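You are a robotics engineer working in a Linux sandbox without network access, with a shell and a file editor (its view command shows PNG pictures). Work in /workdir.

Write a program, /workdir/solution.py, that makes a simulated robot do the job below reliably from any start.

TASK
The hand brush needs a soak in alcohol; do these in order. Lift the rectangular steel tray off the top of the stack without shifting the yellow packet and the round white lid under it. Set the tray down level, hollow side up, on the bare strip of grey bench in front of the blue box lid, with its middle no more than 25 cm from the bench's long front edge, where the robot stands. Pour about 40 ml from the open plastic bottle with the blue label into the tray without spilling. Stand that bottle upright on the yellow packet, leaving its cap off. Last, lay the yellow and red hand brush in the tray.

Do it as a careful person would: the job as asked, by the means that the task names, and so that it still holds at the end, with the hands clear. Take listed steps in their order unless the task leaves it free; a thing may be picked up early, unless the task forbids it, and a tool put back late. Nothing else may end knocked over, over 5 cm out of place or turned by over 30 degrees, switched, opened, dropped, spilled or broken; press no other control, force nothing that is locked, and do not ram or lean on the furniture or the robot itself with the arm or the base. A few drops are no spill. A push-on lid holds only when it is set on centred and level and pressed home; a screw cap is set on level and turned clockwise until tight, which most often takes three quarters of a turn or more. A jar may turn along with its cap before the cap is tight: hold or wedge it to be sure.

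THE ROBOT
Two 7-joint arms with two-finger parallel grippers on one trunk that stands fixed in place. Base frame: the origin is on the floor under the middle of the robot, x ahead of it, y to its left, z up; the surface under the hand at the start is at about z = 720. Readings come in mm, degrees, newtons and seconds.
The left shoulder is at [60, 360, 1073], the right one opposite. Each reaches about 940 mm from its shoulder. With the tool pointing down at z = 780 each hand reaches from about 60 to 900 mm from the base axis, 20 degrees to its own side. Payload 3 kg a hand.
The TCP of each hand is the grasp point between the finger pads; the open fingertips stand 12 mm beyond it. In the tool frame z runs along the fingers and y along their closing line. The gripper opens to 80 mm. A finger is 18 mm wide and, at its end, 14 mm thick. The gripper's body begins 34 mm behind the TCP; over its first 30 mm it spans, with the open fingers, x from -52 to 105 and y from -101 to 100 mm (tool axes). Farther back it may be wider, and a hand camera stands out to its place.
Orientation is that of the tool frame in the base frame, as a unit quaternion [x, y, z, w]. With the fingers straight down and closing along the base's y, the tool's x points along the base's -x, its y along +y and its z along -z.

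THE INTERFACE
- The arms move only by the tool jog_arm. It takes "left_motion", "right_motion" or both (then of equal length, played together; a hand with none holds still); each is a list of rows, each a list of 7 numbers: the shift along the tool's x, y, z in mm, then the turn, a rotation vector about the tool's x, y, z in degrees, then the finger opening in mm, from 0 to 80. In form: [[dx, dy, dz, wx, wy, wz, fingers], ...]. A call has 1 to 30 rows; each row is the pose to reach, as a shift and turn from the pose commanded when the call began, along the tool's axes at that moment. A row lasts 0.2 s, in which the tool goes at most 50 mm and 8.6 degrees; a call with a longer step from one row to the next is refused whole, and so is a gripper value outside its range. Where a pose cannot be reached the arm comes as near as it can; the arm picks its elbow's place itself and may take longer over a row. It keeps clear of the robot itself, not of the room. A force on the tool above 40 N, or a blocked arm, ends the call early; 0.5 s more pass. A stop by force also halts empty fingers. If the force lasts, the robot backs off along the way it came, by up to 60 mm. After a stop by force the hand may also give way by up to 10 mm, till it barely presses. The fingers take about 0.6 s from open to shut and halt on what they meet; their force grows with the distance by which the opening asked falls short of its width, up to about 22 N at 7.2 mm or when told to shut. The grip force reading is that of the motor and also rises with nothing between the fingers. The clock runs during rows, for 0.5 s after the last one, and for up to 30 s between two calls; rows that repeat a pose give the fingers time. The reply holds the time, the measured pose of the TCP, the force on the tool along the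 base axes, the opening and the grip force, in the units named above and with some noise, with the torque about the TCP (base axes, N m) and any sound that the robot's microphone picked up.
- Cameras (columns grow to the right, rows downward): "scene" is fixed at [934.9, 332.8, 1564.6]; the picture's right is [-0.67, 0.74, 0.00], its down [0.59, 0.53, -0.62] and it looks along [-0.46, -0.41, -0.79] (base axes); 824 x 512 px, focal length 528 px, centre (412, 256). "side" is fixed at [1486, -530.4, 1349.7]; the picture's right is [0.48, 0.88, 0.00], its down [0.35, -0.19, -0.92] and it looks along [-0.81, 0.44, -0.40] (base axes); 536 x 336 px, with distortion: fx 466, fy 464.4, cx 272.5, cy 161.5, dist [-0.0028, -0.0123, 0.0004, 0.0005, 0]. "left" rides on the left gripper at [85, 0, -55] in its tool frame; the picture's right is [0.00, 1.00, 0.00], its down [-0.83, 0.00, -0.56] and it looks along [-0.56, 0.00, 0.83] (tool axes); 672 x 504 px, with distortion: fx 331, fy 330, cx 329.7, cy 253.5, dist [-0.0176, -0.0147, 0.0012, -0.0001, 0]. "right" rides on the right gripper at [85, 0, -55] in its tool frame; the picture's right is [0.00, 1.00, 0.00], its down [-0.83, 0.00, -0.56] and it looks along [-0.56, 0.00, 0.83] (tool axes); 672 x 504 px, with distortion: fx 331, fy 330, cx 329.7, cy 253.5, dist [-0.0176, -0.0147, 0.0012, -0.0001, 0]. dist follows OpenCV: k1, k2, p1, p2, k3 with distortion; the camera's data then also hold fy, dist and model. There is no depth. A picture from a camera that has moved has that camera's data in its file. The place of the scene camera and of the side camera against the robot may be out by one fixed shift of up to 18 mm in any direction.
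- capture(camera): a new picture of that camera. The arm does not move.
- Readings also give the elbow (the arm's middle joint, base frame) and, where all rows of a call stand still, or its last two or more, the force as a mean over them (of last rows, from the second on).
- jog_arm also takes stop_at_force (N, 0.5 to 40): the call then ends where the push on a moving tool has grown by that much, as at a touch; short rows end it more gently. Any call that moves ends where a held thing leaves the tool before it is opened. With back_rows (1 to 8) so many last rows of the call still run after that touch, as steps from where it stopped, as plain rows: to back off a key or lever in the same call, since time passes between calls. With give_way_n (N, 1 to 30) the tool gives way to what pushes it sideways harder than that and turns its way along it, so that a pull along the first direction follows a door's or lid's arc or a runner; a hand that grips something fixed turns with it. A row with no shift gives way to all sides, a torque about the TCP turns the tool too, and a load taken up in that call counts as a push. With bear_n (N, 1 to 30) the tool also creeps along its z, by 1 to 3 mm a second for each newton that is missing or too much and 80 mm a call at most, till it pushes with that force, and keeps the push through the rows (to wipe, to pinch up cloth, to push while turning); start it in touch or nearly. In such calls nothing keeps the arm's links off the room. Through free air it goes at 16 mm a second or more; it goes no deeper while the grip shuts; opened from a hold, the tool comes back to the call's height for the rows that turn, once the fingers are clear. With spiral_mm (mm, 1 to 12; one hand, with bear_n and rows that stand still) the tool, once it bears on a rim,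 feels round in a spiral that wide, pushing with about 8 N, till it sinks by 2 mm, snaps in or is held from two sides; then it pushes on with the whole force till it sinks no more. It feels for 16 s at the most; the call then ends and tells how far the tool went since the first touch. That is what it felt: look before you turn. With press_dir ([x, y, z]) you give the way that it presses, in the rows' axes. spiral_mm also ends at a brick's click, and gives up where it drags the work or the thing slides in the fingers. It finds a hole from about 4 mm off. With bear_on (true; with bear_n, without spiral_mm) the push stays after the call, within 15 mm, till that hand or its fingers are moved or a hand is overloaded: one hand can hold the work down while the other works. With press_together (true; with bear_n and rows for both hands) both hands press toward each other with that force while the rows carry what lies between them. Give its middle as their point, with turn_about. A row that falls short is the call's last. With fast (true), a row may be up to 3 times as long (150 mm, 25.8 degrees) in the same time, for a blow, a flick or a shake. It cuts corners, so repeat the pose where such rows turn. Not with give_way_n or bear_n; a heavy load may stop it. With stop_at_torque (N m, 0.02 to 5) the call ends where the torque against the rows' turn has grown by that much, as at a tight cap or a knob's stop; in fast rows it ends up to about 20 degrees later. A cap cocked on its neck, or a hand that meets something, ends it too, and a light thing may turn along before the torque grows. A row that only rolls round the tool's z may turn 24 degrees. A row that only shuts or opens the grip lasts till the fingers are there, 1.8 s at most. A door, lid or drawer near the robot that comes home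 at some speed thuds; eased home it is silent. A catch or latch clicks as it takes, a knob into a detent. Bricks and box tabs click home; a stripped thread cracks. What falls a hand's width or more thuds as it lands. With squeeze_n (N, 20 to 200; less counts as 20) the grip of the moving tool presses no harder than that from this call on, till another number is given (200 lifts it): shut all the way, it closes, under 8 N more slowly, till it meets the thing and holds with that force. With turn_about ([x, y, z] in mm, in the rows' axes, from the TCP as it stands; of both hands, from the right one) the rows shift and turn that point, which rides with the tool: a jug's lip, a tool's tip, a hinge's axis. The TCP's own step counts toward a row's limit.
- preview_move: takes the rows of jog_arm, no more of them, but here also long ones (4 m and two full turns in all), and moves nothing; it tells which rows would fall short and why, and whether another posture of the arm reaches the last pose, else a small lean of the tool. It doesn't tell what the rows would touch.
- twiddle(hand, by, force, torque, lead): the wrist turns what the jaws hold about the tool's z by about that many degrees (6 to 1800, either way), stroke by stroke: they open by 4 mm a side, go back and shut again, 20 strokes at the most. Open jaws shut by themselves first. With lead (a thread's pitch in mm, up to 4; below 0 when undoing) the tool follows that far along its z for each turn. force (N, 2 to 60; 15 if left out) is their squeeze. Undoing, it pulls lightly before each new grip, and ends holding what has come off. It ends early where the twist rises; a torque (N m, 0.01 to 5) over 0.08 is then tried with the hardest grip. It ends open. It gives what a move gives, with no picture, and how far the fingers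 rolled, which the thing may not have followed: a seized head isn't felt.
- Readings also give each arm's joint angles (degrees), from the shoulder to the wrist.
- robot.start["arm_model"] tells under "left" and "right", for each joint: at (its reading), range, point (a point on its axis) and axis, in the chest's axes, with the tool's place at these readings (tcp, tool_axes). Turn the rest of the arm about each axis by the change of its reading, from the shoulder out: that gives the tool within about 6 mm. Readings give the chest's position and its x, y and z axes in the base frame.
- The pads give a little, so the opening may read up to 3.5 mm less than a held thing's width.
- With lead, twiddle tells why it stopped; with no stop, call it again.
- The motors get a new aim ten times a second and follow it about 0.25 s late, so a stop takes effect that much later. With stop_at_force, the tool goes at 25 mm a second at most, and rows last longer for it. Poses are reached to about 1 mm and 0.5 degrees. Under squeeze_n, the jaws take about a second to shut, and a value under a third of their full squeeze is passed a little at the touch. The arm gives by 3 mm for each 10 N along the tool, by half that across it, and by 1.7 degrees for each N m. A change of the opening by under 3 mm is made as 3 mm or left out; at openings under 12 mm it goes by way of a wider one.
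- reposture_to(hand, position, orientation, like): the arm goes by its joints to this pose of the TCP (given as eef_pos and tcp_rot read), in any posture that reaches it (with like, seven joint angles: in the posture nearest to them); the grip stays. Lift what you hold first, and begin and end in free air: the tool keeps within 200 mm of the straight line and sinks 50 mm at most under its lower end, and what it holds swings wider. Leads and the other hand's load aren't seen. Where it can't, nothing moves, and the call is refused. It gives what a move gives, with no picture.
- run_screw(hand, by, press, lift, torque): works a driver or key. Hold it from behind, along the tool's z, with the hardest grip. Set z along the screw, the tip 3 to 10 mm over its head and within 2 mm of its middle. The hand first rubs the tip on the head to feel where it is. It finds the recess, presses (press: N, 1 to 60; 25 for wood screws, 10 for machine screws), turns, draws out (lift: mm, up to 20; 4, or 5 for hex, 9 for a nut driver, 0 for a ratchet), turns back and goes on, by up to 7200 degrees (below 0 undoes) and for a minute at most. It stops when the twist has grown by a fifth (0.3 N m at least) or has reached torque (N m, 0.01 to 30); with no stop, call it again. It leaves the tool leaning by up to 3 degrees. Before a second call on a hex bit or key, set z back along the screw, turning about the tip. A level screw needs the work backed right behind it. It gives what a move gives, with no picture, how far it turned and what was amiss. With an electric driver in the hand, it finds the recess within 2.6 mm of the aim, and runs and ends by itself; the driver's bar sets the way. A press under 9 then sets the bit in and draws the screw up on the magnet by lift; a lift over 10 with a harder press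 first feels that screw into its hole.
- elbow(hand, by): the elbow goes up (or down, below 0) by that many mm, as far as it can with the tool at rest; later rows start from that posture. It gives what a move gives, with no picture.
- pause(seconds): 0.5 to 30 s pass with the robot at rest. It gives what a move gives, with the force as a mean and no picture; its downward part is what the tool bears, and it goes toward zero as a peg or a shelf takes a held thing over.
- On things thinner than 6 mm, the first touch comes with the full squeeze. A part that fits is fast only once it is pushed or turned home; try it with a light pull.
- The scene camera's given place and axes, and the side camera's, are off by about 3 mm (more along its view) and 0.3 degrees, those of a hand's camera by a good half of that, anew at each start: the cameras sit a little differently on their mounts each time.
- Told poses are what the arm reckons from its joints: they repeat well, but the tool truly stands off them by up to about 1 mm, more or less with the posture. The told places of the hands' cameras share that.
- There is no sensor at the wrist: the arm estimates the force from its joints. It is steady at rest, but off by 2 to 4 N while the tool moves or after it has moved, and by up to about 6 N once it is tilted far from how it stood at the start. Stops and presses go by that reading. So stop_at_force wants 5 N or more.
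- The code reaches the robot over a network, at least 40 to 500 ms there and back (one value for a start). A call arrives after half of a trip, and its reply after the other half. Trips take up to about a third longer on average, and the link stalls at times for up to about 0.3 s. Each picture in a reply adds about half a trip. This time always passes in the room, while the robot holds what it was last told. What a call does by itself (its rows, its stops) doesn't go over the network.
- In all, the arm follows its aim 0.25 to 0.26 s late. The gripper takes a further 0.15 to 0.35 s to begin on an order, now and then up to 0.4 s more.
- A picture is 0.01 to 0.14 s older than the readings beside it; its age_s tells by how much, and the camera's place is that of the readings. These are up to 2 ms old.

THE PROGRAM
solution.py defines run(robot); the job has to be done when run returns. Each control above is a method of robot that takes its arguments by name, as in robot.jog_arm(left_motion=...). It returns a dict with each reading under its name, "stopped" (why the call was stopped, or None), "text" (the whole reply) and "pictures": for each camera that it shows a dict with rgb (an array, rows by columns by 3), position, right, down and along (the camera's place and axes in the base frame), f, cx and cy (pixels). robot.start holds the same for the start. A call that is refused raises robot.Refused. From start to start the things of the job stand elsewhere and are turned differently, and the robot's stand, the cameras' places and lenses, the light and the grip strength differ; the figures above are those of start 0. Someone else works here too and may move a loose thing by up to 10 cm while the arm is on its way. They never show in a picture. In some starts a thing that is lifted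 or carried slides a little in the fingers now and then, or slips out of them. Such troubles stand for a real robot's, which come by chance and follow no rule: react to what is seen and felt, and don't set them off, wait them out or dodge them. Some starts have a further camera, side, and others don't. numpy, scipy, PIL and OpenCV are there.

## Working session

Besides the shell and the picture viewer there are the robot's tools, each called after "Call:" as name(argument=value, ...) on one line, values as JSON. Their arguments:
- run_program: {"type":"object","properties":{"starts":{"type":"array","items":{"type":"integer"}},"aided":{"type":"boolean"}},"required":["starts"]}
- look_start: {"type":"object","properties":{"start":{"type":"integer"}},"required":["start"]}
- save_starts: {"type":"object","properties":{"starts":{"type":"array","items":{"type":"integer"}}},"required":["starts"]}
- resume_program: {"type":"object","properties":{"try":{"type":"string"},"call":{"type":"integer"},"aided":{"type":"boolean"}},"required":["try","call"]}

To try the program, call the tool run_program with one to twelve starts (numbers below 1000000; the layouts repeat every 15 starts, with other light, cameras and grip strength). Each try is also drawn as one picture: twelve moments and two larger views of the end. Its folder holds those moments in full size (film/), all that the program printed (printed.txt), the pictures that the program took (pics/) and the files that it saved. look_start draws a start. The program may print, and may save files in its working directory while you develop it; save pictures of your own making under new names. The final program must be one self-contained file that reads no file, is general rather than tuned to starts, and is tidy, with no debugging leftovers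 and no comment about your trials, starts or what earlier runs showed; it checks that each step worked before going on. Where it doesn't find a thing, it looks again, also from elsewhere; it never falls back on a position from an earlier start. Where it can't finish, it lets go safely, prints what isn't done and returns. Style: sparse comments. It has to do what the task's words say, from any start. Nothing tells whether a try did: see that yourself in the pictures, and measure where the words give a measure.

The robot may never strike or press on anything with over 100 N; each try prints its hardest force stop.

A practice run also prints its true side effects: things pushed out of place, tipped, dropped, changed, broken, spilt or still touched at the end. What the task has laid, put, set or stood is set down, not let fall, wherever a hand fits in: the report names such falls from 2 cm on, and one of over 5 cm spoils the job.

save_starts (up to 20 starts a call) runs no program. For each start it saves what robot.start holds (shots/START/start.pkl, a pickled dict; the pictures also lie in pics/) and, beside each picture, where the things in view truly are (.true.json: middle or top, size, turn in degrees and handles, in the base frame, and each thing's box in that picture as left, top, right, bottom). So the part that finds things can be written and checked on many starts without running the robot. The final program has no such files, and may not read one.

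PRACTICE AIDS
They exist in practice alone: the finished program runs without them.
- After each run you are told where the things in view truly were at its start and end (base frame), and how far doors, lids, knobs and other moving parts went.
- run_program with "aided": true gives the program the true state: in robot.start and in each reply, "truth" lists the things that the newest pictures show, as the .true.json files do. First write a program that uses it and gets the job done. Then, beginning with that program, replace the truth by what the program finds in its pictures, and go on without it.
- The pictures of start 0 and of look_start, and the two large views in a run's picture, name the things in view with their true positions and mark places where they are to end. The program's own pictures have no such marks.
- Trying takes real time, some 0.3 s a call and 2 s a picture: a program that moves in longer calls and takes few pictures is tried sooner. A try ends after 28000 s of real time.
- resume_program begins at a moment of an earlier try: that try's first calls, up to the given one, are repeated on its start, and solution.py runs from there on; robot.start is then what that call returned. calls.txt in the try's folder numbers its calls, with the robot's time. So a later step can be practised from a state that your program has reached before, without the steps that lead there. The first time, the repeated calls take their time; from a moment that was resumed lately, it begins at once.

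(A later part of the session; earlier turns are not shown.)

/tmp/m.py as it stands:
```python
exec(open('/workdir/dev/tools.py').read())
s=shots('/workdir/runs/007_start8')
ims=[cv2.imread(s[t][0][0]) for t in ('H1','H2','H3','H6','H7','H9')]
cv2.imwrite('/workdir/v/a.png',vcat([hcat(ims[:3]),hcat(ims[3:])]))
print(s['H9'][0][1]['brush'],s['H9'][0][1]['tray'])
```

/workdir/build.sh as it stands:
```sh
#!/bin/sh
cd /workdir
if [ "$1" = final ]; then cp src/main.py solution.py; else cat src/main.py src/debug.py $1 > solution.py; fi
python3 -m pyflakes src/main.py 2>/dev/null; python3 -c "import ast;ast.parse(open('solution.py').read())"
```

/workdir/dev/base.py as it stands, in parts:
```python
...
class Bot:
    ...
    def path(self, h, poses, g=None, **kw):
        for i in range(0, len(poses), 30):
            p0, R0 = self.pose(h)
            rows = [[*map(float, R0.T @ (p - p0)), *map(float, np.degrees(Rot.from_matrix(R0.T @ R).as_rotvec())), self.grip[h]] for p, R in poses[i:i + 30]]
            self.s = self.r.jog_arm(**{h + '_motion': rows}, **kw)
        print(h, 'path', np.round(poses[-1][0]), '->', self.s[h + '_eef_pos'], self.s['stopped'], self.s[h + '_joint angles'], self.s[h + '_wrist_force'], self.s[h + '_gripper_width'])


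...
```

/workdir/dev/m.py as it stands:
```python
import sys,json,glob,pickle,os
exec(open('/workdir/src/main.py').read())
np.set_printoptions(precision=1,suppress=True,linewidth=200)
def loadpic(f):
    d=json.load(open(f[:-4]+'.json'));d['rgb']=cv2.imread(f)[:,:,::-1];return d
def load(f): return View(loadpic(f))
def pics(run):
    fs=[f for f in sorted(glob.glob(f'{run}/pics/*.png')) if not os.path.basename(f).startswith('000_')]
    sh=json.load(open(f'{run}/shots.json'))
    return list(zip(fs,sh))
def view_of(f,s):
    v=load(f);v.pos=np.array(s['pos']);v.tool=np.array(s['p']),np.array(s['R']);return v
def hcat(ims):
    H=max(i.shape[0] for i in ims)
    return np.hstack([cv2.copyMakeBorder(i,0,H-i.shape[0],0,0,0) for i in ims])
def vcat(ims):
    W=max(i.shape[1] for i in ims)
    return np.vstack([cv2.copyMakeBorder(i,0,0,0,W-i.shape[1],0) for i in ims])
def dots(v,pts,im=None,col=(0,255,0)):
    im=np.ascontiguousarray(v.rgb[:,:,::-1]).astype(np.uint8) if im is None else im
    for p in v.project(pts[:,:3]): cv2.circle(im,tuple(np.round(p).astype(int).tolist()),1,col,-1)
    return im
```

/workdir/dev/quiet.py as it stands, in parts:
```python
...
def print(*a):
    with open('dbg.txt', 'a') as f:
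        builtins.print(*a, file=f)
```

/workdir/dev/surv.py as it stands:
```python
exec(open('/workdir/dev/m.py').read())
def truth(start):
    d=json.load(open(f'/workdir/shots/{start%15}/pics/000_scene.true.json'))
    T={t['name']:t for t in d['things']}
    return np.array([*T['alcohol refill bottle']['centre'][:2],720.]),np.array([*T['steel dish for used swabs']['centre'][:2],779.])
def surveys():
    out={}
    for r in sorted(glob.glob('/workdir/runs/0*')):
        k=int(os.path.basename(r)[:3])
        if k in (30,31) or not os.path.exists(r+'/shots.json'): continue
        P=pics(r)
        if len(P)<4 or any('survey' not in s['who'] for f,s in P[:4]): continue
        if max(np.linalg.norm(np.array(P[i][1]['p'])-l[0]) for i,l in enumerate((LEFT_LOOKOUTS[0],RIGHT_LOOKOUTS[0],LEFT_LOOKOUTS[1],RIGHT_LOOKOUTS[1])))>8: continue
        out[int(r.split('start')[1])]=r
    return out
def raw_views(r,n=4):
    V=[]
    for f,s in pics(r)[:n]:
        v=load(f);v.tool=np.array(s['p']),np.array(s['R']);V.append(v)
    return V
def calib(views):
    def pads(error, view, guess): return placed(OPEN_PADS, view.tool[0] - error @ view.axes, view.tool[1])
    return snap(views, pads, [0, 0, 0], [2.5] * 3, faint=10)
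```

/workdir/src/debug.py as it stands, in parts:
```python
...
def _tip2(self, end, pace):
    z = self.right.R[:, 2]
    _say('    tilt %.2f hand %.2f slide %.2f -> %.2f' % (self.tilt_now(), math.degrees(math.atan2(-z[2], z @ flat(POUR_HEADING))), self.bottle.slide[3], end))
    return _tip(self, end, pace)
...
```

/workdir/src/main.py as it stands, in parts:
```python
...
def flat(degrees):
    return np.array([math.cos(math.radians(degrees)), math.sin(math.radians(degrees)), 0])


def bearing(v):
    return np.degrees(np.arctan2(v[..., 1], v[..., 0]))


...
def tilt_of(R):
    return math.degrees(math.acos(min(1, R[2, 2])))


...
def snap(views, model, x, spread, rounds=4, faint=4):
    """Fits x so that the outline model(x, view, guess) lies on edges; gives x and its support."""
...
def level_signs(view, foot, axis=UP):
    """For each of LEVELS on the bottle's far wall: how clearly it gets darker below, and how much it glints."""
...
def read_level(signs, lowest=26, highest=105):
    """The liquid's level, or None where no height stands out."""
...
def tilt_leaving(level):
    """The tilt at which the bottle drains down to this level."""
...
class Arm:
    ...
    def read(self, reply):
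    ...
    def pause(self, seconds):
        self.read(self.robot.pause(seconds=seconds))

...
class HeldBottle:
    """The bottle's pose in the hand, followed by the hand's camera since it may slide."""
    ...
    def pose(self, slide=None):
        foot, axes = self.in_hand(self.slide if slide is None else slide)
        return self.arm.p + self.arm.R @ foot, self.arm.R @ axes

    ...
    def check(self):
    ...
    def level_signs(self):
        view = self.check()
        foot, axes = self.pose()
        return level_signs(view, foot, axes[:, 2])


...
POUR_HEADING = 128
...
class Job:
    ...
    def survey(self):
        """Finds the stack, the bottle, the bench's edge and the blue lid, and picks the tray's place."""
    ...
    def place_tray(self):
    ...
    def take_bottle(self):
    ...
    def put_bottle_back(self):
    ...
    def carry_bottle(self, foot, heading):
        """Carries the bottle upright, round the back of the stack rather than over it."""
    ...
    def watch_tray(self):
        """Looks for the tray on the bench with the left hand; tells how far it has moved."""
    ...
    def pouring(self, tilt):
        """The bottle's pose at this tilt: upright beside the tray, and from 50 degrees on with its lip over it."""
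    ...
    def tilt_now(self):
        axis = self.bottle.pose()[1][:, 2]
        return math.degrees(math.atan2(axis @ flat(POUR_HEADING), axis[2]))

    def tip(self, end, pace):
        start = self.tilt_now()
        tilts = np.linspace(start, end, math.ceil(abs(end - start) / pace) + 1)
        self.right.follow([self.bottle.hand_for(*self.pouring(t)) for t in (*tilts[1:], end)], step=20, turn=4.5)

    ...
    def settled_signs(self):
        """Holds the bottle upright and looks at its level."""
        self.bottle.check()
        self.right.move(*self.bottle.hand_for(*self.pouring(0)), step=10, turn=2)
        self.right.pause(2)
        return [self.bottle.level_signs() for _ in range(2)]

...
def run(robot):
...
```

```bash
cd /workdir; cat > dev/replay.py <<'E'
exec(open('/workdir/dev/surv.py').read())
def replay(run,dev,first,heading=None):
    P=[(f,s) for f,s in pics(dev) if s['hand']=='right'];f,s=P[5];v=load(f)
    p,R=np.array(s['p']),np.array(s['R']);eye=R.T@(v.pos-p);ax=v.axes@R;err=(np.array(s['pos'])-v.pos)@v.axes.T
    class A:
        def look(self):
            v=load(self.f);self.R=v.axes.T@ax;self.p=v.pos-self.R@eye;v.pos+=err@v.axes;return v
    a=A();fs=[f for f in sorted(glob.glob(run+'/pics/*_right.png')) if int(os.path.basename(f)[:3])>=first]
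    a.f=fs[0];a.look();B=truth(int(run.split('start')[1]))[0]
    b=HeldBottle(a,B,bearing(a.R[:,2]))
    for f in fs[:36]:
        a.f=f
        try: v=b.check()
        except Retake: print(os.path.basename(f)[:3],'lost');break
        foot,axes=b.pose();t=math.degrees(math.atan2(axes[:,2]@flat(POUR_HEADING),axes[2,2]))
        raw=snap([v],b.outline,b.slide,[3,1,3,4,1],5)
        lv=read_level([level_signs(v,foot,axes[:,2])]) if tilt_of(axes)<3 else ''
        print(os.path.basename(f)[:3],'tilt %.2f'%t,b.slide,'raw %.2f fit %.2f'%(raw[0][3],raw[1]),'SLID' if b.slid else '',lv)
replay(sys.argv[1],sys.argv[2],int(sys.argv[3]))
E
python3 dev/replay.py runs/039_start20135 runs/048_start20135 49 | head -26; echo; python3 dev/replay.py runs/039_start20137 runs/048_start20137 46 | head -22
```

```text
049 tilt -0.19 [-0.   2.5  1.4  0.   0.3] raw 0.07 fit 0.54 SLID 75.5
050 tilt -0.23 [-0.   2.5  1.4  0.1  0.3] raw 0.09 fit 0.54  75.5
053 tilt -0.23 [-0.   2.5  1.4  0.1  0.3] raw 0.10 fit 0.54  75.25
057 tilt -0.00 [-0.   2.5  1.4  0.1  0.3] raw 0.05 fit 0.55  75.25
060 tilt -0.10 [-0.1  2.5  1.4  0.1  0.3] raw 0.08 fit 0.58  75.0
061 tilt -0.07 [-0.1  2.5  1.4  0.1  0.3] raw 0.09 fit 0.57  75.0
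065 tilt 47.42 [-0.1  2.5  1.4  0.1  0.3] raw 0.05 fit 0.49  
068 tilt 63.57 [-0.1  2.5  1.4  0.1  0.3] raw 0.09 fit 0.45  
071 tilt 75.41 [-0.1  2.5  1.4  0.1  0.3] raw 0.02 fit 0.43  
073 tilt 80.73 [-0.1  2.5  1.4  0.1  0.3] raw 0.05 fit 0.38  
075 tilt 83.19 [-0.1  2.5  1.4  0.1  0.3] raw 0.10 fit 0.38  
079 tilt 83.19 [-0.1  2.5  1.4  0.1  0.3] raw 0.03 fit 0.39  
082 tilt -2.23 [-4.8  2.5  0.6  2.3  0.4] raw 2.29 fit 0.57 SLID 59.75
085 tilt -0.29 [-4.7  2.5  0.5  2.3  0.3] raw 2.29 fit 0.55  60.0
086 tilt -0.31 [-4.7  2.5  0.5  2.3  0.3] raw 2.32 fit 0.53  59.75
090 tilt 48.01 [-4.7  2.5  0.5  2.3  0.3] raw 2.33 fit 0.48  
093 tilt 64.09 [-4.7  2.5  0.5  2.3  0.3] raw 2.19 fit 0.46  
096 tilt 76.01 [-4.7  2.5  0.5  2.3  0.3] raw 2.41 fit 0.43  
098 tilt 81.14 [-4.7  2.5  0.5  2.3  0.3] raw 2.31 fit 0.40  
100 tilt 84.16 [-4.7  2.5  0.5  2.3  0.3] raw 2.25 fit 0.40  
103 tilt 84.16 [-4.7  2.5  0.5  2.3  0.3] raw 2.21 fit 0.39  
105 tilt 0.01 [-4.7  2.5  0.5  2.3  0.4] raw 2.35 fit 0.55  52.5
109 tilt -0.46 [-4.7  2.5  0.5  2.3  0.4] raw 2.35 fit 0.57  52.75
110 tilt -0.44 [-4.7  2.5  0.5  2.3  0.3] raw 2.33 fit 0.57  53.0
113 tilt 0.10 [-4.7  2.5  0.5  2.3  0.4] raw 2.38 fit 0.56  53.25
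116 tilt 0.06 [-4.7  2.5  0.5  2.3  0.4] raw 2.40 fit 0.56  53.0

046 tilt 0.08 [ 0.5 -3.1 -1.   0.3 -0.2] raw 0.26 fit 0.54 SLID 63.25
047 tilt 0.09 [ 0.4 -3.1 -1.   0.3 -0.2] raw 0.32 fit 0.54  63.5
051 tilt 0.12 [ 0.4 -3.1 -1.   0.3 -0.3] raw 0.30 fit 0.54  63.5
054 tilt 0.15 [ 0.4 -3.1 -1.   0.3 -0.3] raw 0.36 fit 0.58  64.25
058 tilt 0.02 [ 0.5 -3.1 -1.   0.3 -0.3] raw 0.34 fit 0.57  63.75
059 tilt 0.01 [ 0.5 -3.1 -1.   0.3 -0.3] raw 0.31 fit 0.57  63.75
063 tilt 48.84 [-2.3 -2.3 -1.5  2.1  0.5] raw 2.01 fit 0.51 SLID 
065 tilt 0.92 [-6.9 -2.4  1.2  1.   0.6] raw 1.03 fit 0.57 SLID 63.25
069 tilt 0.26 [-6.9 -2.4  1.2  1.   0.6] raw 1.00 fit 0.56  63.25
070 tilt 0.25 [-6.9 -2.4  1.2  1.   0.6] raw 0.97 fit 0.53  63.75
073 tilt 49.82 [-6.9 -2.4  1.2  1.   0.6] raw 0.91 fit 0.52  
077 tilt 66.50 [-6.9 -2.4  1.2  1.   0.6] raw 1.04 fit 0.49  
079 tilt 78.49 [-6.9 -2.4  1.2  1.   0.6] raw 0.86 fit 0.42  
081 tilt 83.04 [-6.9 -2.4  1.2  1.   0.6] raw 1.01 fit 0.41  
084 tilt 86.54 [-6.9 -2.4  1.2  1.   0.6] raw 1.09 fit 0.42  
087 tilt 86.54 [-6.9 -2.4  1.2  1.   0.6] raw 1.08 fit 0.43  
090 tilt -3.56 [-8.5 -2.4 -0.8  4.7  0.7] raw 4.75 fit 0.55 SLID 
093 tilt -0.34 [-8.5 -2.4 -0.7  4.7  0.7] raw 4.75 fit 0.54  40.25
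094 tilt -0.32 [-8.5 -2.4 -0.7  4.7  0.7] raw 4.75 fit 0.54  40.5
097 tilt 0.25 [-8.5 -2.4 -0.7  4.7  0.6] raw 4.70 fit 0.53  40.0
099 tilt 0.15 [-8.4 -2.4 -0.8  4.4  0.6] raw 4.21 fit 0.53  44.25
104 lost
```

```bash
cd /workdir; cat > src/inject_stairs.py <<'E'

def run(robot):
    job = Job(robot)
    job.survey(); job.place_tray(); job.take_bottle()
    job.watch_tray()
    job.carry_bottle(job.pouring(0)[0], POUR_HEADING)
    level = read_level(job.signs + job.settled_signs())
    goal, k, out = tilt_leaving(level) + 0.5, 0, ['L%.2f' % level]
    while goal < 88.3 and k < 6:
        goal += 1.5
        for short, pace in ((36, 4), (8, 2), (3, 0.8), (0, 0.6)):
            job.tip(goal - short, pace)
        job.right.pause(20 if k % 2 else 5)
        job.bottle.check()
        t = job.tilt_now()
        job.tip(0, 3.7)
        level = read_level(job.settled_signs(), 20, level + 3) or level
        out.append('(%.2f,%.2f,%.2f)' % (t, level, job.bottle.slide[3]))
        k += 1
    print(' '.join(out))
    job.put_bottle_back()
E
./build.sh src/inject_stairs.py
```

```text
(no output)
```

Call:
run_program(starts=[112,113,117,119,122])

```text
start 112: the program ran to its end; ended at 301 s after 148 calls; force stops 0; side effects: none; picture: runs/049_start112/film.png
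truly, at the start (base frame, mm): steel dish for used swabs middle [380.0, 0.0, 771.0], turned -90.0 degrees; bench front top [378.0, 170.0, 720.0], turned -90.0 degrees; alcohol refill bottle middle [504.0, -39.0, 795.0], turned -101.0 degrees; yellow taped packet middle [380.0, 0.0, 747.0], turned -90.0 degrees; yellow hand brush middle [820.0, 62.0, 732.0], turned -73.0 degrees; black right sandal middle [716.0, 259.0, 760.0], turned 136.0 degrees; blue screw cap middle [500.0, -250.0, 728.0], turned -90.0 degrees; pale blue toothbrush middle [715.0, 91.0, 727.0], turned 95.0 degrees; white wipe middle [775.0, -91.0, 750.0], its own corners [[769.0, -13.0, 747.0], [708.0, -155.0, 721.0], [822.0, -179.0, 720.0], [794.0, -19.0, 744.0]], 58% lying open; steel pump dish middle [930.0, 242.0, 815.0], slid to -0.0 (shut 0.0, open 6.0); steel pump collar middle [930.0, 242.0, 768.0], turned -81.0 degrees; yellow tape roll middle [780.0, -48.0, 735.0], turned -50.0 degrees; cotton swab middle [868.0, 389.0, 747.0], turned -74.0 degrees; cotton swab middle [867.0, 384.0, 741.0], turned -66.0 degrees; cotton swab middle [865.0, 395.0, 743.0], turned -99.0 degrees; cotton swab middle [870.0, 394.0, 743.0], turned -99.0 degrees
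truly, at the end (base frame, mm): steel dish for used swabs middle [405.0, 215.0, 729.0], turned -90.0 degrees; bench front top [378.0, 170.0, 720.0], turned -90.0 degrees; alcohol refill bottle middle [503.0, -38.0, 795.0], turned -103.0 degrees; yellow taped packet middle [380.0, 0.0, 747.0], turned -90.0 degrees; yellow hand brush middle [820.0, 62.0, 732.0], turned -73.0 degrees; blue screw cap middle [500.0, -250.0, 728.0], turned -90.0 degrees; white pail lid middle [380.0, 0.0, 726.0], turned -90.0 degrees; white wipe middle [775.0, -91.0, 750.0], its own corners [[769.0, -13.0, 747.0], [708.0, -155.0, 721.0], [822.0, -179.0, 720.0], [794.0, -19.0, 744.0]], 58% lying open; black right sandal middle [716.0, 259.0, 760.0], turned 136.0 degrees; yellow tape roll middle [780.0, -48.0, 735.0], turned -50.0 degrees; pale blue toothbrush middle [715.0, 91.0, 727.0], turned 95.0 degrees; cream brush cup middle [610.0, -570.0, 768.0], turned -90.0 degrees
truly, parts that move: steel pump dish slides from 0 (shut) to 6 (open) mm: -0 at the start, -0 to -0 on the way, -0 at the end
L78.25 (80.39,71.00,0.09) (81.73,65.50,0.17) (83.23,57.75,0.24) (84.61,54.25,0.31) (86.14,46.00,0.34) (87.70,38.50,0.44)

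start 113: the program ran to its end; ended at 288 s after 134 calls; force stops 0; side effects: none; picture: runs/049_start113/film.png
truly, at the start (base frame, mm): steel dish for used swabs middle [430.0, 50.0, 771.0], turned -90.0 degrees; bench front top [428.0, 220.0, 720.0], turned -90.0 degrees; alcohol refill bottle middle [383.0, -257.0, 795.0], turned 8.0 degrees; yellow taped packet middle [430.0, 50.0, 747.0], turned -90.0 degrees; yellow hand brush middle [870.0, 112.0, 732.0], turned -73.0 degrees; blue screw cap middle [550.0, -200.0, 728.0], turned -90.0 degrees; white wipe middle [825.0, -41.0, 750.0], its own corners [[820.0, 37.0, 747.0], [758.0, -105.0, 721.0], [872.0, -129.0, 720.0], [844.0, 31.0, 744.0]], 58% lying open; white pail lid middle [430.0, 50.0, 726.0], turned -90.0 degrees; yellow tape roll middle [830.0, 2.0, 735.0], turned -50.0 degrees
truly, at the end (base frame, mm): steel dish for used swabs middle [454.0, 264.0, 729.0], turned -90.0 degrees; bench front top [428.0, 220.0, 720.0], turned -90.0 degrees; alcohol refill bottle middle [382.0, -257.0, 795.0], turned 0.0 degrees; yellow taped packet middle [430.0, 50.0, 747.0], turned -90.0 degrees; yellow hand brush middle [870.0, 112.0, 732.0], turned -73.0 degrees; blue screw cap middle [550.0, -200.0, 728.0], turned -90.0 degrees; cream brush cup middle [660.0, -520.0, 768.0], turned -90.0 degrees; black right sandal middle [766.0, 310.0, 760.0], turned 136.0 degrees; white pail lid middle [430.0, 50.0, 726.0], turned -90.0 degrees; sponge middle [800.0, -560.0, 736.0]
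L77.75 (80.25,71.00,3.43) (81.75,63.00,3.57) (83.16,57.00,-0.56) (84.88,50.00,-0.62) (86.42,42.75,-0.60) (87.75,38.25,-0.64)

start 117: the program ran to its end; ended at 302 s after 134 calls; force stops 0; side effects: none; picture: runs/049_start117/film.png
truly, at the start (base frame, mm): steel dish for used swabs middle [380.0, -50.0, 771.0], turned -90.0 degrees; bench front top [378.0, 120.0, 720.0], turned -90.0 degrees; alcohol refill bottle middle [348.0, -279.0, 795.0], turned 98.0 degrees; yellow taped packet middle [380.0, -50.0, 747.0], turned -90.0 degrees; yellow hand brush middle [820.0, 12.0, 732.0], turned -73.0 degrees; blue screw cap middle [500.0, -300.0, 728.0], turned -90.0 degrees; black right sandal middle [716.0, 209.0, 760.0], turned 136.0 degrees; pale blue toothbrush middle [715.0, 41.0, 727.0], turned 95.0 degrees; white wipe middle [775.0, -141.0, 750.0], its own corners [[769.0, -63.0, 747.0], [708.0, -205.0, 721.0], [821.0, -229.0, 720.0], [794.0, -69.0, 744.0]], 58% lying open
truly, at the end (base frame, mm): steel dish for used swabs middle [405.0, 163.0, 729.0], turned -90.0 degrees; bench front top [378.0, 120.0, 720.0], turned -90.0 degrees; alcohol refill bottle middle [349.0, -280.0, 795.0], turned 98.0 degrees; yellow taped packet middle [380.0, -50.0, 747.0], turned -90.0 degrees; yellow hand brush middle [820.0, 12.0, 732.0], turned -73.0 degrees; blue screw cap middle [500.0, -300.0, 728.0], turned -90.0 degrees; cream brush cup middle [610.0, -620.0, 768.0], turned -90.0 degrees; black right sandal middle [716.0, 209.0, 760.0], turned 136.0 degrees; white pail lid middle [380.0, -50.0, 726.0], turned -90.0 degrees; pale blue toothbrush middle [715.0, 41.0, 727.0], turned 95.0 degrees
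L73.25 (81.49,64.50,0.32) (82.66,57.75,0.37) (84.29,53.50,0.42) (86.11,42.00,0.43) (87.18,41.00,0.47) (89.09,31.75,0.50)

start 119: the program ran to its end; ended at 347 s after 134 calls; force stops 0; side effects: none; picture: runs/049_start119/film.png
truly, at the start (base frame, mm): steel dish for used swabs middle [380.0, 50.0, 771.0], turned -90.0 degrees; bench front top [378.0, 220.0, 720.0], turned -90.0 degrees; alcohol refill bottle middle [456.0, -298.0, 795.0], turned 76.0 degrees; yellow taped packet middle [380.0, 50.0, 747.0], turned -90.0 degrees; yellow hand brush middle [820.0, 112.0, 732.0], turned -73.0 degrees; blue screw cap middle [500.0, -200.0, 728.0], turned -90.0 degrees; black right sandal middle [716.0, 309.0, 760.0], turned 136.0 degrees; pale blue toothbrush middle [715.0, 141.0, 727.0], turned 95.0 degrees; white pail lid middle [380.0, 50.0, 726.0], turned -90.0 degrees; white wipe middle [775.0, -41.0, 750.0], its own corners [[770.0, 37.0, 747.0], [708.0, -105.0, 721.0], [822.0, -129.0, 720.0], [794.0, 31.0, 744.0]], 58% lying open; cream brush cup middle [610.0, -520.0, 768.0], turned -90.0 degrees; yellow tape roll middle [780.0, 2.0, 735.0], turned -50.0 degrees
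truly, at the end (base frame, mm): steel dish for used swabs middle [404.0, 262.0, 729.0], turned -90.0 degrees; bench front top [378.0, 220.0, 720.0], turned -90.0 degrees; alcohol refill bottle middle [455.0, -298.0, 795.0], turned 76.0 degrees; yellow taped packet middle [380.0, 50.0, 747.0], turned -90.0 degrees; yellow hand brush middle [820.0, 112.0, 732.0], turned -73.0 degrees; cream brush cup middle [610.0, -520.0, 768.0], turned -90.0 degrees; blue screw cap middle [500.0, -200.0, 728.0], turned -90.0 degrees; sponge middle [750.0, -560.0, 736.0]; black right sandal middle [716.0, 309.0, 760.0], turned 136.0 degrees; white pail lid middle [380.0, 50.0, 726.0], turned -90.0 degrees; nail brush middle [750.0, -700.0, 737.0], turned -20.0 degrees; horsehair polish brush middle [600.0, -830.0, 738.0], turned -78.0 degrees; pale blue toothbrush middle [715.0, 141.0, 727.0], turned 95.0 degrees
L71.00 (81.84,62.75,0.28) (83.64,53.25,0.34) (84.87,51.50,0.35) (86.50,41.75,0.37) (88.03,38.00,0.42) (89.27,33.00,0.43)

start 122: the program ran to its end; ended at 293 s after 134 calls; force stops 0; side effects: none; picture: runs/049_start122/film.png
truly, at the start (base frame, mm): steel dish for used swabs middle [430.0, 50.0, 771.0], turned -90.0 degrees; bench front top [428.0, 220.0, 720.0], turned -90.0 degrees; alcohol refill bottle middle [393.0, -254.0, 795.0], turned 8.0 degrees; yellow taped packet middle [430.0, 50.0, 747.0], turned -90.0 degrees; yellow hand brush middle [870.0, 112.0, 732.0], turned -73.0 degrees; blue screw cap middle [550.0, -200.0, 728.0], turned -90.0 degrees; white pail lid middle [430.0, 50.0, 726.0], turned -90.0 degrees
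truly, at the end (base frame, mm): steel dish for used swabs middle [456.0, 264.0, 729.0], turned -90.0 degrees; bench front top [428.0, 220.0, 720.0], turned -90.0 degrees; alcohol refill bottle middle [394.0, -255.0, 795.0], turned 8.0 degrees; yellow taped packet middle [430.0, 50.0, 747.0], turned -90.0 degrees; yellow hand brush middle [870.0, 112.0, 732.0], turned -73.0 degrees; blue screw cap middle [550.0, -200.0, 728.0], turned -90.0 degrees; cream brush cup middle [660.0, -520.0, 768.0], turned -90.0 degrees; black right sandal middle [766.0, 309.0, 760.0], turned 136.0 degrees; white pail lid middle [430.0, 50.0, 726.0], turned -90.0 degrees; sponge middle [800.0, -560.0, 736.0]; pale blue toothbrush middle [765.0, 141.0, 727.0], turned 95.0 degrees
L76.00 (80.61,69.00,0.31) (82.37,59.50,0.39) (83.47,56.75,0.42) (85.35,46.50,0.52) (86.59,43.75,0.57) (88.23,34.75,0.57)
```

```bash
cd /workdir; ls; ls src runs | tail -80; cat build.sh; diff src/main.py src/main_v9.py && echo same
python3 - <<'E'
import numpy as np
D={112:[(80.39,71.00),(81.73,65.50),(83.23,57.75),(84.61,54.25),(86.14,46.00),(87.70,38.50)],
113:[(80.25,71.00),(81.75,63.00),(83.16,57.00),(84.88,50.00),(86.42,42.75),(87.75,38.25)],
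117:[(81.49,64.50),(82.66,57.75),(84.29,53.50),(86.11,42.00),(87.18,41.00),(89.09,31.75)],
119:[(81.84,62.75),(83.64,53.25),(84.87,51.50),(86.50,41.75),(88.03,38.00),(89.27,33.00)],
122:[(80.61,69.00),(82.37,59.50),(83.47,56.75),(85.35,46.50),(86.59,43.75),(88.23,34.75)]}
A=np.array([[t,l,i%2] for k,v in D.items() for i,(t,l) in enumerate(v)])
for m in (0,1):
    a=A[A[:,2]==m]; p=np.polyfit(a[:,0]-83.57,a[:,1],1); r=a[:,1]-np.polyval(p,a[:,0]-83.57)
    print(m,p,r.std()*2.067)
E
```

```text
build.sh
dev
pics
runs
shots
solution.py
src
start0
v
035_start98
036_start102
036_start103
036_start104
036_start105
036_start106
036_start107
036_start108
036_start109
036_start110
036_start111
037_start103
037_start112
037_start113
037_start114
037_start115
037_start116
037_start117
037_start118
037_start119
037_start120
037_start121
037_start122
038_start123
038_start124
038_start125
038_start126
038_start127
038_start128
038_start129
038_start130
038_start131
038_start132
038_start133
038_start134
039_start20135
039_start20136
039_start20137
039_start20138
039_start20139
039_start20140
039_start20141
039_start20142
039_start20143
039_start20144
039_start20145
039_start20146
040_start20143
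041_start20143
042_start20143
043_start49
044_start20143
045_start69
046_start5
047_start9
048_start20135
048_start20137
049_start112
049_start113
049_start117
049_start119
049_start122

src:
debug.py
inject_brush.py
inject_moved.py
inject_place.py
inject_slip.py
inject_stairs.py
main.py
main_v1.py
main_v2.py
main_v3.py
main_v4.py
main_v5.py
main_v6.py
main_v7.py
main_v8.py
main_v9.py
#!/bin/sh
cd /workdir
if [ "$1" = final ]; then cp src/main.py solution.py; else cat src/main.py src/debug.py $1 > solution.py; fi
python3 -m pyflakes src/main.py 2>/dev/null; python3 -c "import ast;ast.parse(open('solution.py').read())"
same
0 [-4.25360605 56.33389351] 1.4732430893193762
1 [-4.21066267 55.20183429] 3.2541164580319726
```

```bash
cd /workdir; sed -n 1,420p src/main.py
```

```text
"""Takes the tray off the stack, pours alcohol into it, stands the bottle on the packet and lays the brush in."""
import math

import cv2
import numpy as np
from scipy.ndimage import gaussian_filter1d, median_filter
from scipy.spatial.transform import Rotation as Rot

UP = np.array([0, 0, 1.0])
BENCH = 720.0
PACKET_TOP = BENCH + 42
RIM_HEIGHT = 17
BRUSH_TOP = 22
DOSE_ML = 40

# The bottle's outer radius over its height.
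PROFILE = np.array([[0, 24], [3, 26.9], [105, 26.9], [122, 22], [132.3, 14], [150, 14]])
WALL = 1.25
ML_PER_MM = math.pi * (26.9 - WALL) ** 2 / 1000
LEVELS = np.arange(12, 110, 0.25)
LABEL_TOP = 88.8


class Failed(Exception):
    pass


class Dropped(Failed):
    pass


class Retake(Failed):
    """The bottle has to be put back and taken anew."""


# ---------------------------------------------------------------- geometry

def unit(v):
    return np.asarray(v, float) / np.linalg.norm(v)


def flat(degrees):
    return np.array([math.cos(math.radians(degrees)), math.sin(math.radians(degrees)), 0])


def bearing(v):
    return np.degrees(np.arctan2(v[..., 1], v[..., 0]))


def at_height(p, z):
    return np.array([p[0], p[1], z], float)


def apart(a, b):
    return math.hypot(a[0] - b[0], a[1] - b[1])


def wrapped(degrees, period=360):
    return (degrees + period / 2) % period - period / 2


def rot(axis, degrees):
    return Rot.from_rotvec(unit(axis) * degrees, degrees=True).as_matrix()


def tilt_of(R):
    return math.degrees(math.acos(min(1, R[2, 2])))


def grid(*axes):
    return np.stack(np.meshgrid(*axes), -1).reshape(-1, len(axes))


def downward(heading, swing=0):
    """Fingers down and swung toward the heading; the camera looks that way."""
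    return rot(UP, heading) @ rot([0, 1, 0], -swing) @ np.diag([-1, 1, -1])


def sideways(heading, dip):
    """Fingers toward the heading, with the camera on top."""
    return downward(heading + 180, dip - 90)


def looking(eye, target):
    d = unit(np.subtract(target, eye))
    R = sideways(bearing(d), -math.degrees(math.asin(d[2])) - 34)
    return eye - R @ [85, 0, -55], R


def hand_gap(p, R, opening, points):
    """Least distance from the points to the fingers and the gripper's body."""
    d = (points - p) @ R
    half = opening / 2 + 16
    boxes = ([-10, -half, -34], [10, half, 12]), ([-52, -101, -250], [105, 101, -34])
    return min(np.linalg.norm(np.maximum(np.maximum(lo - d, d - hi), 0), axis=1).min() for lo, hi in boxes)


# ---------------------------------------------------------------- pictures

def sample(image, uv):
    count = uv.size // 2
    rows = np.zeros((-(-count // 1024) * 1024, 2), np.float32)
    rows[:count] = uv.reshape(-1, 2)
    values = cv2.remap(image, rows.reshape(-1, 1024, 2), None, cv2.INTER_CUBIC)
    return values.reshape(len(rows), -1)[:count].reshape(uv.shape[:-1] + image.shape[2:])


class View:
    def __init__(self, picture):
        self.rgb = np.asarray(picture['rgb'], np.float32)
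        self.axes = np.array([picture['right'], picture['down'], picture['along']], float)
        self.pos = np.array(picture['position'], float)
        self.focal = np.array([picture['f'], picture.get('fy', picture['f'])], float)
        self.centre = np.array([picture['cx'], picture['cy']], float)
        self.dist = picture.get('dist', [0] * 5)
        self.grey = self.rgb.mean(2)
        smooth = cv2.GaussianBlur(np.log(self.grey + 25), (0, 0), 0.8)
        slopes = np.dstack([cv2.Sobel(smooth, cv2.CV_32F, 1, 0), cv2.Sobel(smooth, cv2.CV_32F, 0, 1)])
        # In units of the picture's grain.
        self.slopes = slopes / max(np.percentile(np.linalg.norm(slopes, axis=2), 35), 0.005)

    def project(self, points):
        q = (points - self.pos) @ self.axes.T
        x, y = (np.clip(q[..., i] / np.maximum(q[..., 2], 1e-3), -1.6, 1.6) for i in (0, 1))
        k1, k2, p1, p2, k3 = self.dist
        r2 = x * x + y * y
        gain = 1 + r2 * (k1 + r2 * (k2 + r2 * k3))
        u = x * gain + 2 * p1 * x * y + p2 * (r2 + 2 * x * x)
        v = y * gain + 2 * p2 * x * y + p1 * (r2 + 2 * y * y)
        return np.stack([u, v], -1) * self.focal + self.centre

    def coloured(self, names):
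        rgb = cv2.GaussianBlur(self.rgb, (0, 0), 0.8) + 8
        neutral = np.median(rgb[np.ptp(rgb, axis=2) < 0.3 * rgb.max(2)], 0)
        r, g, b = np.moveaxis(rgb / neutral, 2, 0)
        masks = dict(red=(r > 1.75 * g) & (r > 1.4 * b) & (g < 1.35 * b) & (r > 0.4),
                     yellow=(g > 1.35 * b) & (r > 1.7 * b) & (r > g) & (r > 0.3),
                     blue=(b > 1.6 * r) & (b > 1.15 * g) & (b > 0.3))
        return np.any([masks[name] for name in names], 0).astype(np.float32)

    def patches(self, names, centre, reach, step):
        """The largest patches of these colours, as points on the level of the centre."""
        span = np.arange(-reach, reach, step)
        spots = centre + grid(span, span, [0])
        mask = sample(self.coloured(names), self.project(spots)).reshape(len(span), -1) > 0.5
        _, labels, stats, _ = cv2.connectedComponentsWithStats(mask.astype(np.uint8))
        largest = 1 + np.argsort(-stats[1:, 4])[:10]
        return [spots[labels.ravel() == k] for k in largest if stats[k, 4] * step ** 2 > 200]


# ---------------------------------------------------------------- outlines
# Rows of point, tangent and the brighter side (1 right, -1 left, 0 either).

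def line(a, b, count, bright=0):
    return np.c_[np.linspace(a, b, count), np.tile([*unit(np.subtract(b, a)), bright], (count, 1))]


def arc(radius, z, degrees, bright=0):
    c, s = np.cos(np.radians(degrees)), np.sin(np.radians(degrees))
    return np.c_[radius * c, radius * s, np.full_like(c, z), -s, c, np.zeros_like(c), np.full_like(c, bright)]


def placed(outline, p, R=np.eye(3)):
    return np.c_[outline[:, :3] @ R.T + p, outline[:, 3:6] @ R.T, outline[:, 6]]


def rim_outline(length, width, corner):
    a, b = length / 2 - corner, width / 2 - corner
    quarters = [np.vstack([line([x + corner, -y, 0], [x + corner, y, 0], int(y / 3), 1),
                           placed(arc(corner, 0, [22.5, 45, 67.5], 1), [x, y, 0])]) for x, y in ((a, b), (b, a)) * 2]
    return np.vstack([placed(quarter, 0, rot(UP, 90 * k)) for k, quarter in enumerate(quarters)])


RIM = rim_outline(126.4, 86.5, 12.5)
OPEN_PADS = np.vstack([line(np.multiply(a, [1, s, 1]), np.multiply(b, [1, s, 1]), 7, -s) for s in (1, -1) for a, b in (
    ((9, 43, 9.6), (9, 47, 9.6)), ((9, 49, 7), (9, 49, -4)),
    ((7, 47.35, -6), (-7, 47.35, -6)), ((-9, 46, -4.9), (-9, 42, -4.9)))])


def bottle_outline(eye, lowest=8):
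    """Mouth and silhouette of an upright bottle at the origin, as seen from the eye."""
    ring = np.arange(-66, 294, 12.0)
    parts = [arc(12.65, 150, ring, 1), arc(13.95, 150, ring[:12], -1), arc(13.95, 150, ring[12:])]
    z, r = PROFILE.T
    slope = np.diff(r) / np.diff(z)
    for i in range(1, len(slope)):
        below, above = np.degrees(np.arccos(np.clip(
            (r[i] + slope[i - 1:i + 1] * (eye[2] - z[i])) / math.hypot(eye[0], eye[1]), -1, 1)))
        for side in (1, -1):
            parts.append(arc(r[i], z[i], side * np.arange(below + 3, above, 6.0)))
            if 0 < above < 180:
                ends = [r[k] * flat(side * above) + z[k] * UP for k in (i, i + 1)]
                parts.append(line(*ends, int(z[i + 1] - z[i]) // 3 + 2)[1:-1])
    outline = np.vstack(parts)
    return placed(outline[outline[:, 2] > lowest], 0, rot(UP, bearing(eye)))


def standing_bottle(foot, view, guess):
    return placed(bottle_outline(view.pos - guess), foot)


def tray_pose(x):
    return x[:3], Rot.from_euler('ZYX', x[3:], degrees=True).as_matrix()


def posed_rim(x, view, guess):
    return placed(RIM, *tray_pose(x))


# ---------------------------------------------------------------- fitting

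def normals(view, outline):
    uv = view.project(outline[:, :3])
    t = view.project(outline[:, :3] + 0.1 * outline[:, 3:6]) - uv
    t /= np.linalg.norm(t, axis=1, keepdims=True) + 1e-9
    return uv, np.c_[-t[:, 1], t[:, 0]]


def edge_table(view, outline, reach, faint):
    """For each point and each quarter pixel across the outline: how clear an edge peaks there, from 0 to 1."""
    uv, n = normals(view, outline)
    g = sample(view.slopes, uv[:, None] + np.arange(-4 * reach, 4 * reach + 1)[:, None] / 4 * n[:, None])
    across = g[..., 0] * n[:, :1] + g[..., 1] * n[:, 1:]
    along = np.abs(g[..., 0] * n[:, 1:] - g[..., 1] * n[:, :1])
    across = np.where(outline[:, 6:] == 0, np.abs(across), across * outline[:, 6:])
    peak = across >= cv2.dilate(across, np.ones((1, 9), np.uint8))
    return peak * np.maximum(across - 1.5 * along, 0) / (np.abs(across) + faint)


def support(view, outline, faint=4):
    return float(edge_table(view, outline, 2, faint)[:, 4:-4].max(1).mean())


def snap(views, model, x, spread, rounds=4, faint=4):
    """Fits x so that the outline model(x, view, guess) lies on edges; gives x and its support."""
    rng = np.random.default_rng(0)
    x = np.array(x, float)
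    for k in range(rounds):
        sigma = np.array(spread) * 0.4 ** k
        outlines = [model(x, view, x) for view in views]
        blocks = []
        for view, outline in zip(views, outlines):
            uv, n = normals(view, outline)
            nudged = [view.project(model(x + d / 20, view, x)[:, :3]) for d in np.diag(sigma)]
            blocks.append(20 * ((nudged - uv) * n).sum(2).T)
        J = np.vstack(blocks)
        reach = int(np.clip(3 * np.percentile(np.linalg.norm(J, axis=1), 90), 5, 120))
        table = np.vstack([edge_table(view, outline, reach, faint) for view, outline in zip(views, outlines)])
        table[:, [0, -1]] = 0
        mean, cov = np.zeros(len(x)), np.eye(len(x))
        for i in range(10):
            blur = 4 * max(0.6, 0.15 * np.sqrt(np.median((J @ cov * J).sum(1))))
            smooth = np.minimum(cv2.GaussianBlur(table, (0, 1), blur) * blur * 2.5, 1)
            tries = np.vstack([mean, rng.multivariate_normal(mean, cov, 400 if i else 3000)])
            columns = np.clip((tries @ J.T + reach) * 4 + 0.5, 0, 8 * reach).astype(int)
            best = tries[np.argsort(-smooth[np.arange(len(J)), columns].sum(1))[:25]]
            cov = 0.75 * np.cov(best.T, bias=True) + 0.2 * cov
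            mean = best[0] if i < 6 else best.mean(0)
        x = x + mean * sigma
    return x, np.mean([support(view, model(x, view, x), faint) for view in views])


def scan(view, outline, spots, turns, slack):
    """Edge evidence for the outline at each spot and turn, blurred by slack millimetres."""
    g = (view.slopes @ [1, 1j]) ** 2
    g /= np.abs(g) + 25
    blur = slack * view.focal[0] / np.linalg.norm(spots.mean(0) - view.pos)
    field = cv2.GaussianBlur(np.dstack([g.real, g.imag]).astype(np.float32), (0, 0), blur)

    def seen(points, part):
        xy = np.exp(1j * np.radians(turns[part, None])) * (points[:, :2] @ [1, 1j])
        return view.project(spots[part, None] + np.dstack([xy.real, xy.imag, np.broadcast_to(points[:, 2], xy.shape)]))

    scores = []
    for part in np.array_split(np.arange(len(spots)), len(spots) // 5000 + 1):
        uv = seen(outline[:, :3], part)
        direction = np.angle((seen(outline[:, :3] + outline[:, 3:6], part) - uv) @ [1, 1j])
        scores.append(-(sample(field, uv) @ [1, 1j] * np.exp(-2j * direction)).real.mean(1))
    return np.concatenate(scores)


def peaks(poses, score, count, distance):
    for _ in range(count):
        best = poses[score.argmax()]
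        yield best
        score = np.where(np.linalg.norm(poses - best, axis=1) > distance, score, -np.inf)


# ---------------------------------------------------------------- finding things

def find_tray(views, near, reach, heights, least=0.38):
    """Middle and axes of the tray's rim."""
    span = np.arange(-reach, reach, 5.0)
    poses = grid(near[0] + span, near[1] + span, heights, np.arange(-180, 0, 10.0))
    score = sum(scan(view, RIM[::4], poses[:, :3], poses[:, 3], 2.2) for view in views)
    fits = [snap(views, posed_rim, [*pose, 0, 0], [3, 3, 3, 3, lean, lean], faint=10)
            for pose in peaks(poses, score, 6, 15) for lean in ((0.5, 6) if len(heights) > 1 else (0.5,))]
    x, fit = max(fits, key=lambda f: f[1])
    return tray_pose(x) if fit > least else None


def find_bottle(views, near, reach):
    spots = grid(*(c + np.arange(-r, r, 3.0) for c, r in zip(near, reach)), [near[2]])
    score = sum(scan(view, bottle_outline(np.array([350, 0, view.pos[2] - near[2]]))[::3],
                     spots, bearing(view.pos - spots), 1.4) for view in views)
    for spot in peaks(spots, score, 8, 12):
        foot = snap(views, standing_bottle, spot, [3, 3, 0.5], rounds=3)[0]
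        # Two views have to show it; they may disagree by a few millimetres, so each is fitted alone.
        if sum(snap([view], standing_bottle, foot, [1.5] * 3, rounds=3)[1] > 0.255 for view in views) > 1:
            return foot
    return None


def find_packet(view, near):
    for points in view.patches(['yellow'], at_height(near, PACKET_TOP - 15), 190, 1.5):
        middle, size, _ = cv2.minAreaRect(points[:, :2].astype(np.float32))
        if 70 < min(size) < 135 and 105 < max(size) < 160:
            return at_height(middle, PACKET_TOP)
    return None


def find_brush(view, near, reach):
    """Middle of the red grip, on the level of near, and the direction of the head."""
    step = max(1.0, reach / 250)
    warm = view.patches(['red', 'yellow'], near, reach, step)
    for red in view.patches(['red'], near, reach, step):
        grip = red.mean(0)
        around, body = np.vstack(warm) - grip, red
        for _ in range(3):
            head = np.linalg.svd(body - body.mean(0), full_matrices=False)[2][0]
            strip = around[(np.abs(around @ np.cross(UP, head)) < 22) & (np.abs(around @ head) < 110)]
            head *= 1 if (strip @ head).sum() > 0 else -1
            body = strip[strip @ head > -60]
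        if 450 < len(red) * step ** 2 < 2800 and np.ptp(body @ head) > 110 and len(body) > 1.6 * len(red):
            return grip, head
    return None


def find_front_edge(views, stack):
    """The point of the bench's front edge beside the stack, and the direction across the bench."""
    edge = line([0, -300, 0], [0, 300, 0], 60)
    poses = grid(stack[0] - np.arange(85, 330, 2.0), [stack[1]], [BENCH], np.arange(-20, 20, 0.5))
    score = np.mean([scan(view, edge, poses[:, :3], poses[:, 3], 2.0) for view in views], 0)
    nearest = poses[score > 0.85 * score.max(), 0].max()
    best = np.argmax(score * (poses[:, 0] > nearest - 12))
    return (poses[best, :3], flat(poses[best, 3])) if score[best] > 0.25 else None


# ---------------------------------------------------------------- the liquid

def level_signs(view, foot, axis=UP):
    """For each of LEVELS on the bottle's far wall: how clearly it gets darker below, and how much it glints."""
    turns = np.arange(-85, 86.0)
    wall = arc(26.9 - WALL, 0, bearing(foot - view.pos) + turns)[:, :3]
    uv = view.project(foot + wall + LEVELS[:, None, None] * axis / axis[2])
    t = np.gradient(uv, axis=1)
    n = np.dstack([-t[..., 1], t[..., 0]]) / (np.linalg.norm(t, axis=2, keepdims=True) + 1e-9)
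    n *= np.sign((n * np.gradient(uv, axis=0)).sum(2, keepdims=True))
    darker = np.clip((sample(view.slopes, uv) * n).sum(2), -2, 3)
    rows, columns = np.mgrid[:len(LEVELS), :len(turns)].astype(np.float32)
    step = np.max([cv2.remap(darker, columns, rows + np.float32(slant * turns / 55), cv2.INTER_LINEAR)[:, 30:-30].mean(1)
                   for slant in range(-6, 7, 2)], 0)
    step = (step - median_filter(step, 49)) * np.where(np.abs(LEVELS - LABEL_TOP) < 2.5, 0.4, 1)

    grey = cv2.GaussianBlur(view.grey, (0, 0), 0.6)
    ground = sample(cv2.morphologyEx(grey, cv2.MORPH_OPEN, np.ones((5, 5), np.uint8)), uv)
    bright = sample(grey, uv) - ground
    unprinted = cv2.erode(ground, np.ones((21, 9), np.uint8)) > 0.75 * np.median(ground)
    glint = gaussian_filter1d((np.clip((bright - 3 * np.median(bright) - 5) / 12, 0, 1) * unprinted).mean(1), 4)
    return np.array([step, np.tanh(np.roll(glint - median_filter(glint, 81), 3) / 0.05)])


def read_level(signs, lowest=26, highest=105):
    """The liquid's level, or None where no height stands out."""
    step, glint = np.mean(signs, 0)
    score = (step + 2 * glint) * ((LEVELS > lowest) & (LEVELS < highest))
    close = np.abs(LEVELS - LEVELS[score.argmax()])
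    if score.max() < max(1.0, 1.3 * score[close > 5].max()):
        return None
    return LEVELS[np.argmax((gaussian_filter1d(step, 1.5) + 0.5 * glint) * (close <= 2))]


def tilt_leaving(level):
    """The tilt at which the bottle drains down to this level."""
    z = np.arange(1.5, 150, 0.25)
    r = np.interp(z, *PROFILE.T) - WALL
    tilts = np.arange(100, 60, -0.5)
    depth = np.clip(((150 - z) / np.tan(np.radians(tilts[:, None])) - r[-1]) / r, -1, 1)
    ml = (r * r * (np.arcsin(depth) + depth * np.sqrt(1 - depth ** 2) + np.pi / 2)).sum(1) * 0.25e-3
    # The flow dies away while the liquid still stands a little above the lip, more so at steep tilts.
    return np.interp(1.12 * level - 9.9, z[0] + ml / ML_PER_MM, tilts)


# ---------------------------------------------------------------- the arms

class Chain:
    def __init__(self, start, hand):
        model = start['arm_model'][hand]
        chest, origin = np.array(start['chest axes']).T, np.array(start['chest position'])
        self.at = np.array(model['at'])
        self.low, self.high = np.array(model['range']).T
        self.points = np.array(model['point']) @ chest.T + origin
        self.axes = np.array([unit(chest @ axis) for axis in model['axis']])
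        self.tcp = chest @ model['tcp'] + origin
        self.R = Rot.from_matrix(chest @ np.array(model['tool_axes']).T).as_matrix()

    def forward(self, q):
        R, shift, points, axes = np.eye(3), np.zeros(3), [], []
        turns = Rot.from_rotvec(self.axes * (q - self.at)[:, None], degrees=True).as_matrix()
        for point, axis, turn in zip(self.points, self.axes, turns):
            points.append(R @ point + shift)
            axes.append(R @ axis)
            shift = shift + R @ (point - turn @ point)
            R = R @ turn
        return R @ self.tcp + shift, R @ self.R, np.array(points), np.array(axes)

    def solve(self, p, R, rest):
        """Joint angles near rest for this pose, and whether they reach it."""
        q = np.array(rest, float)
        middle, half = (self.low + self.high) / 2, (self.high - self.low) / 2
```

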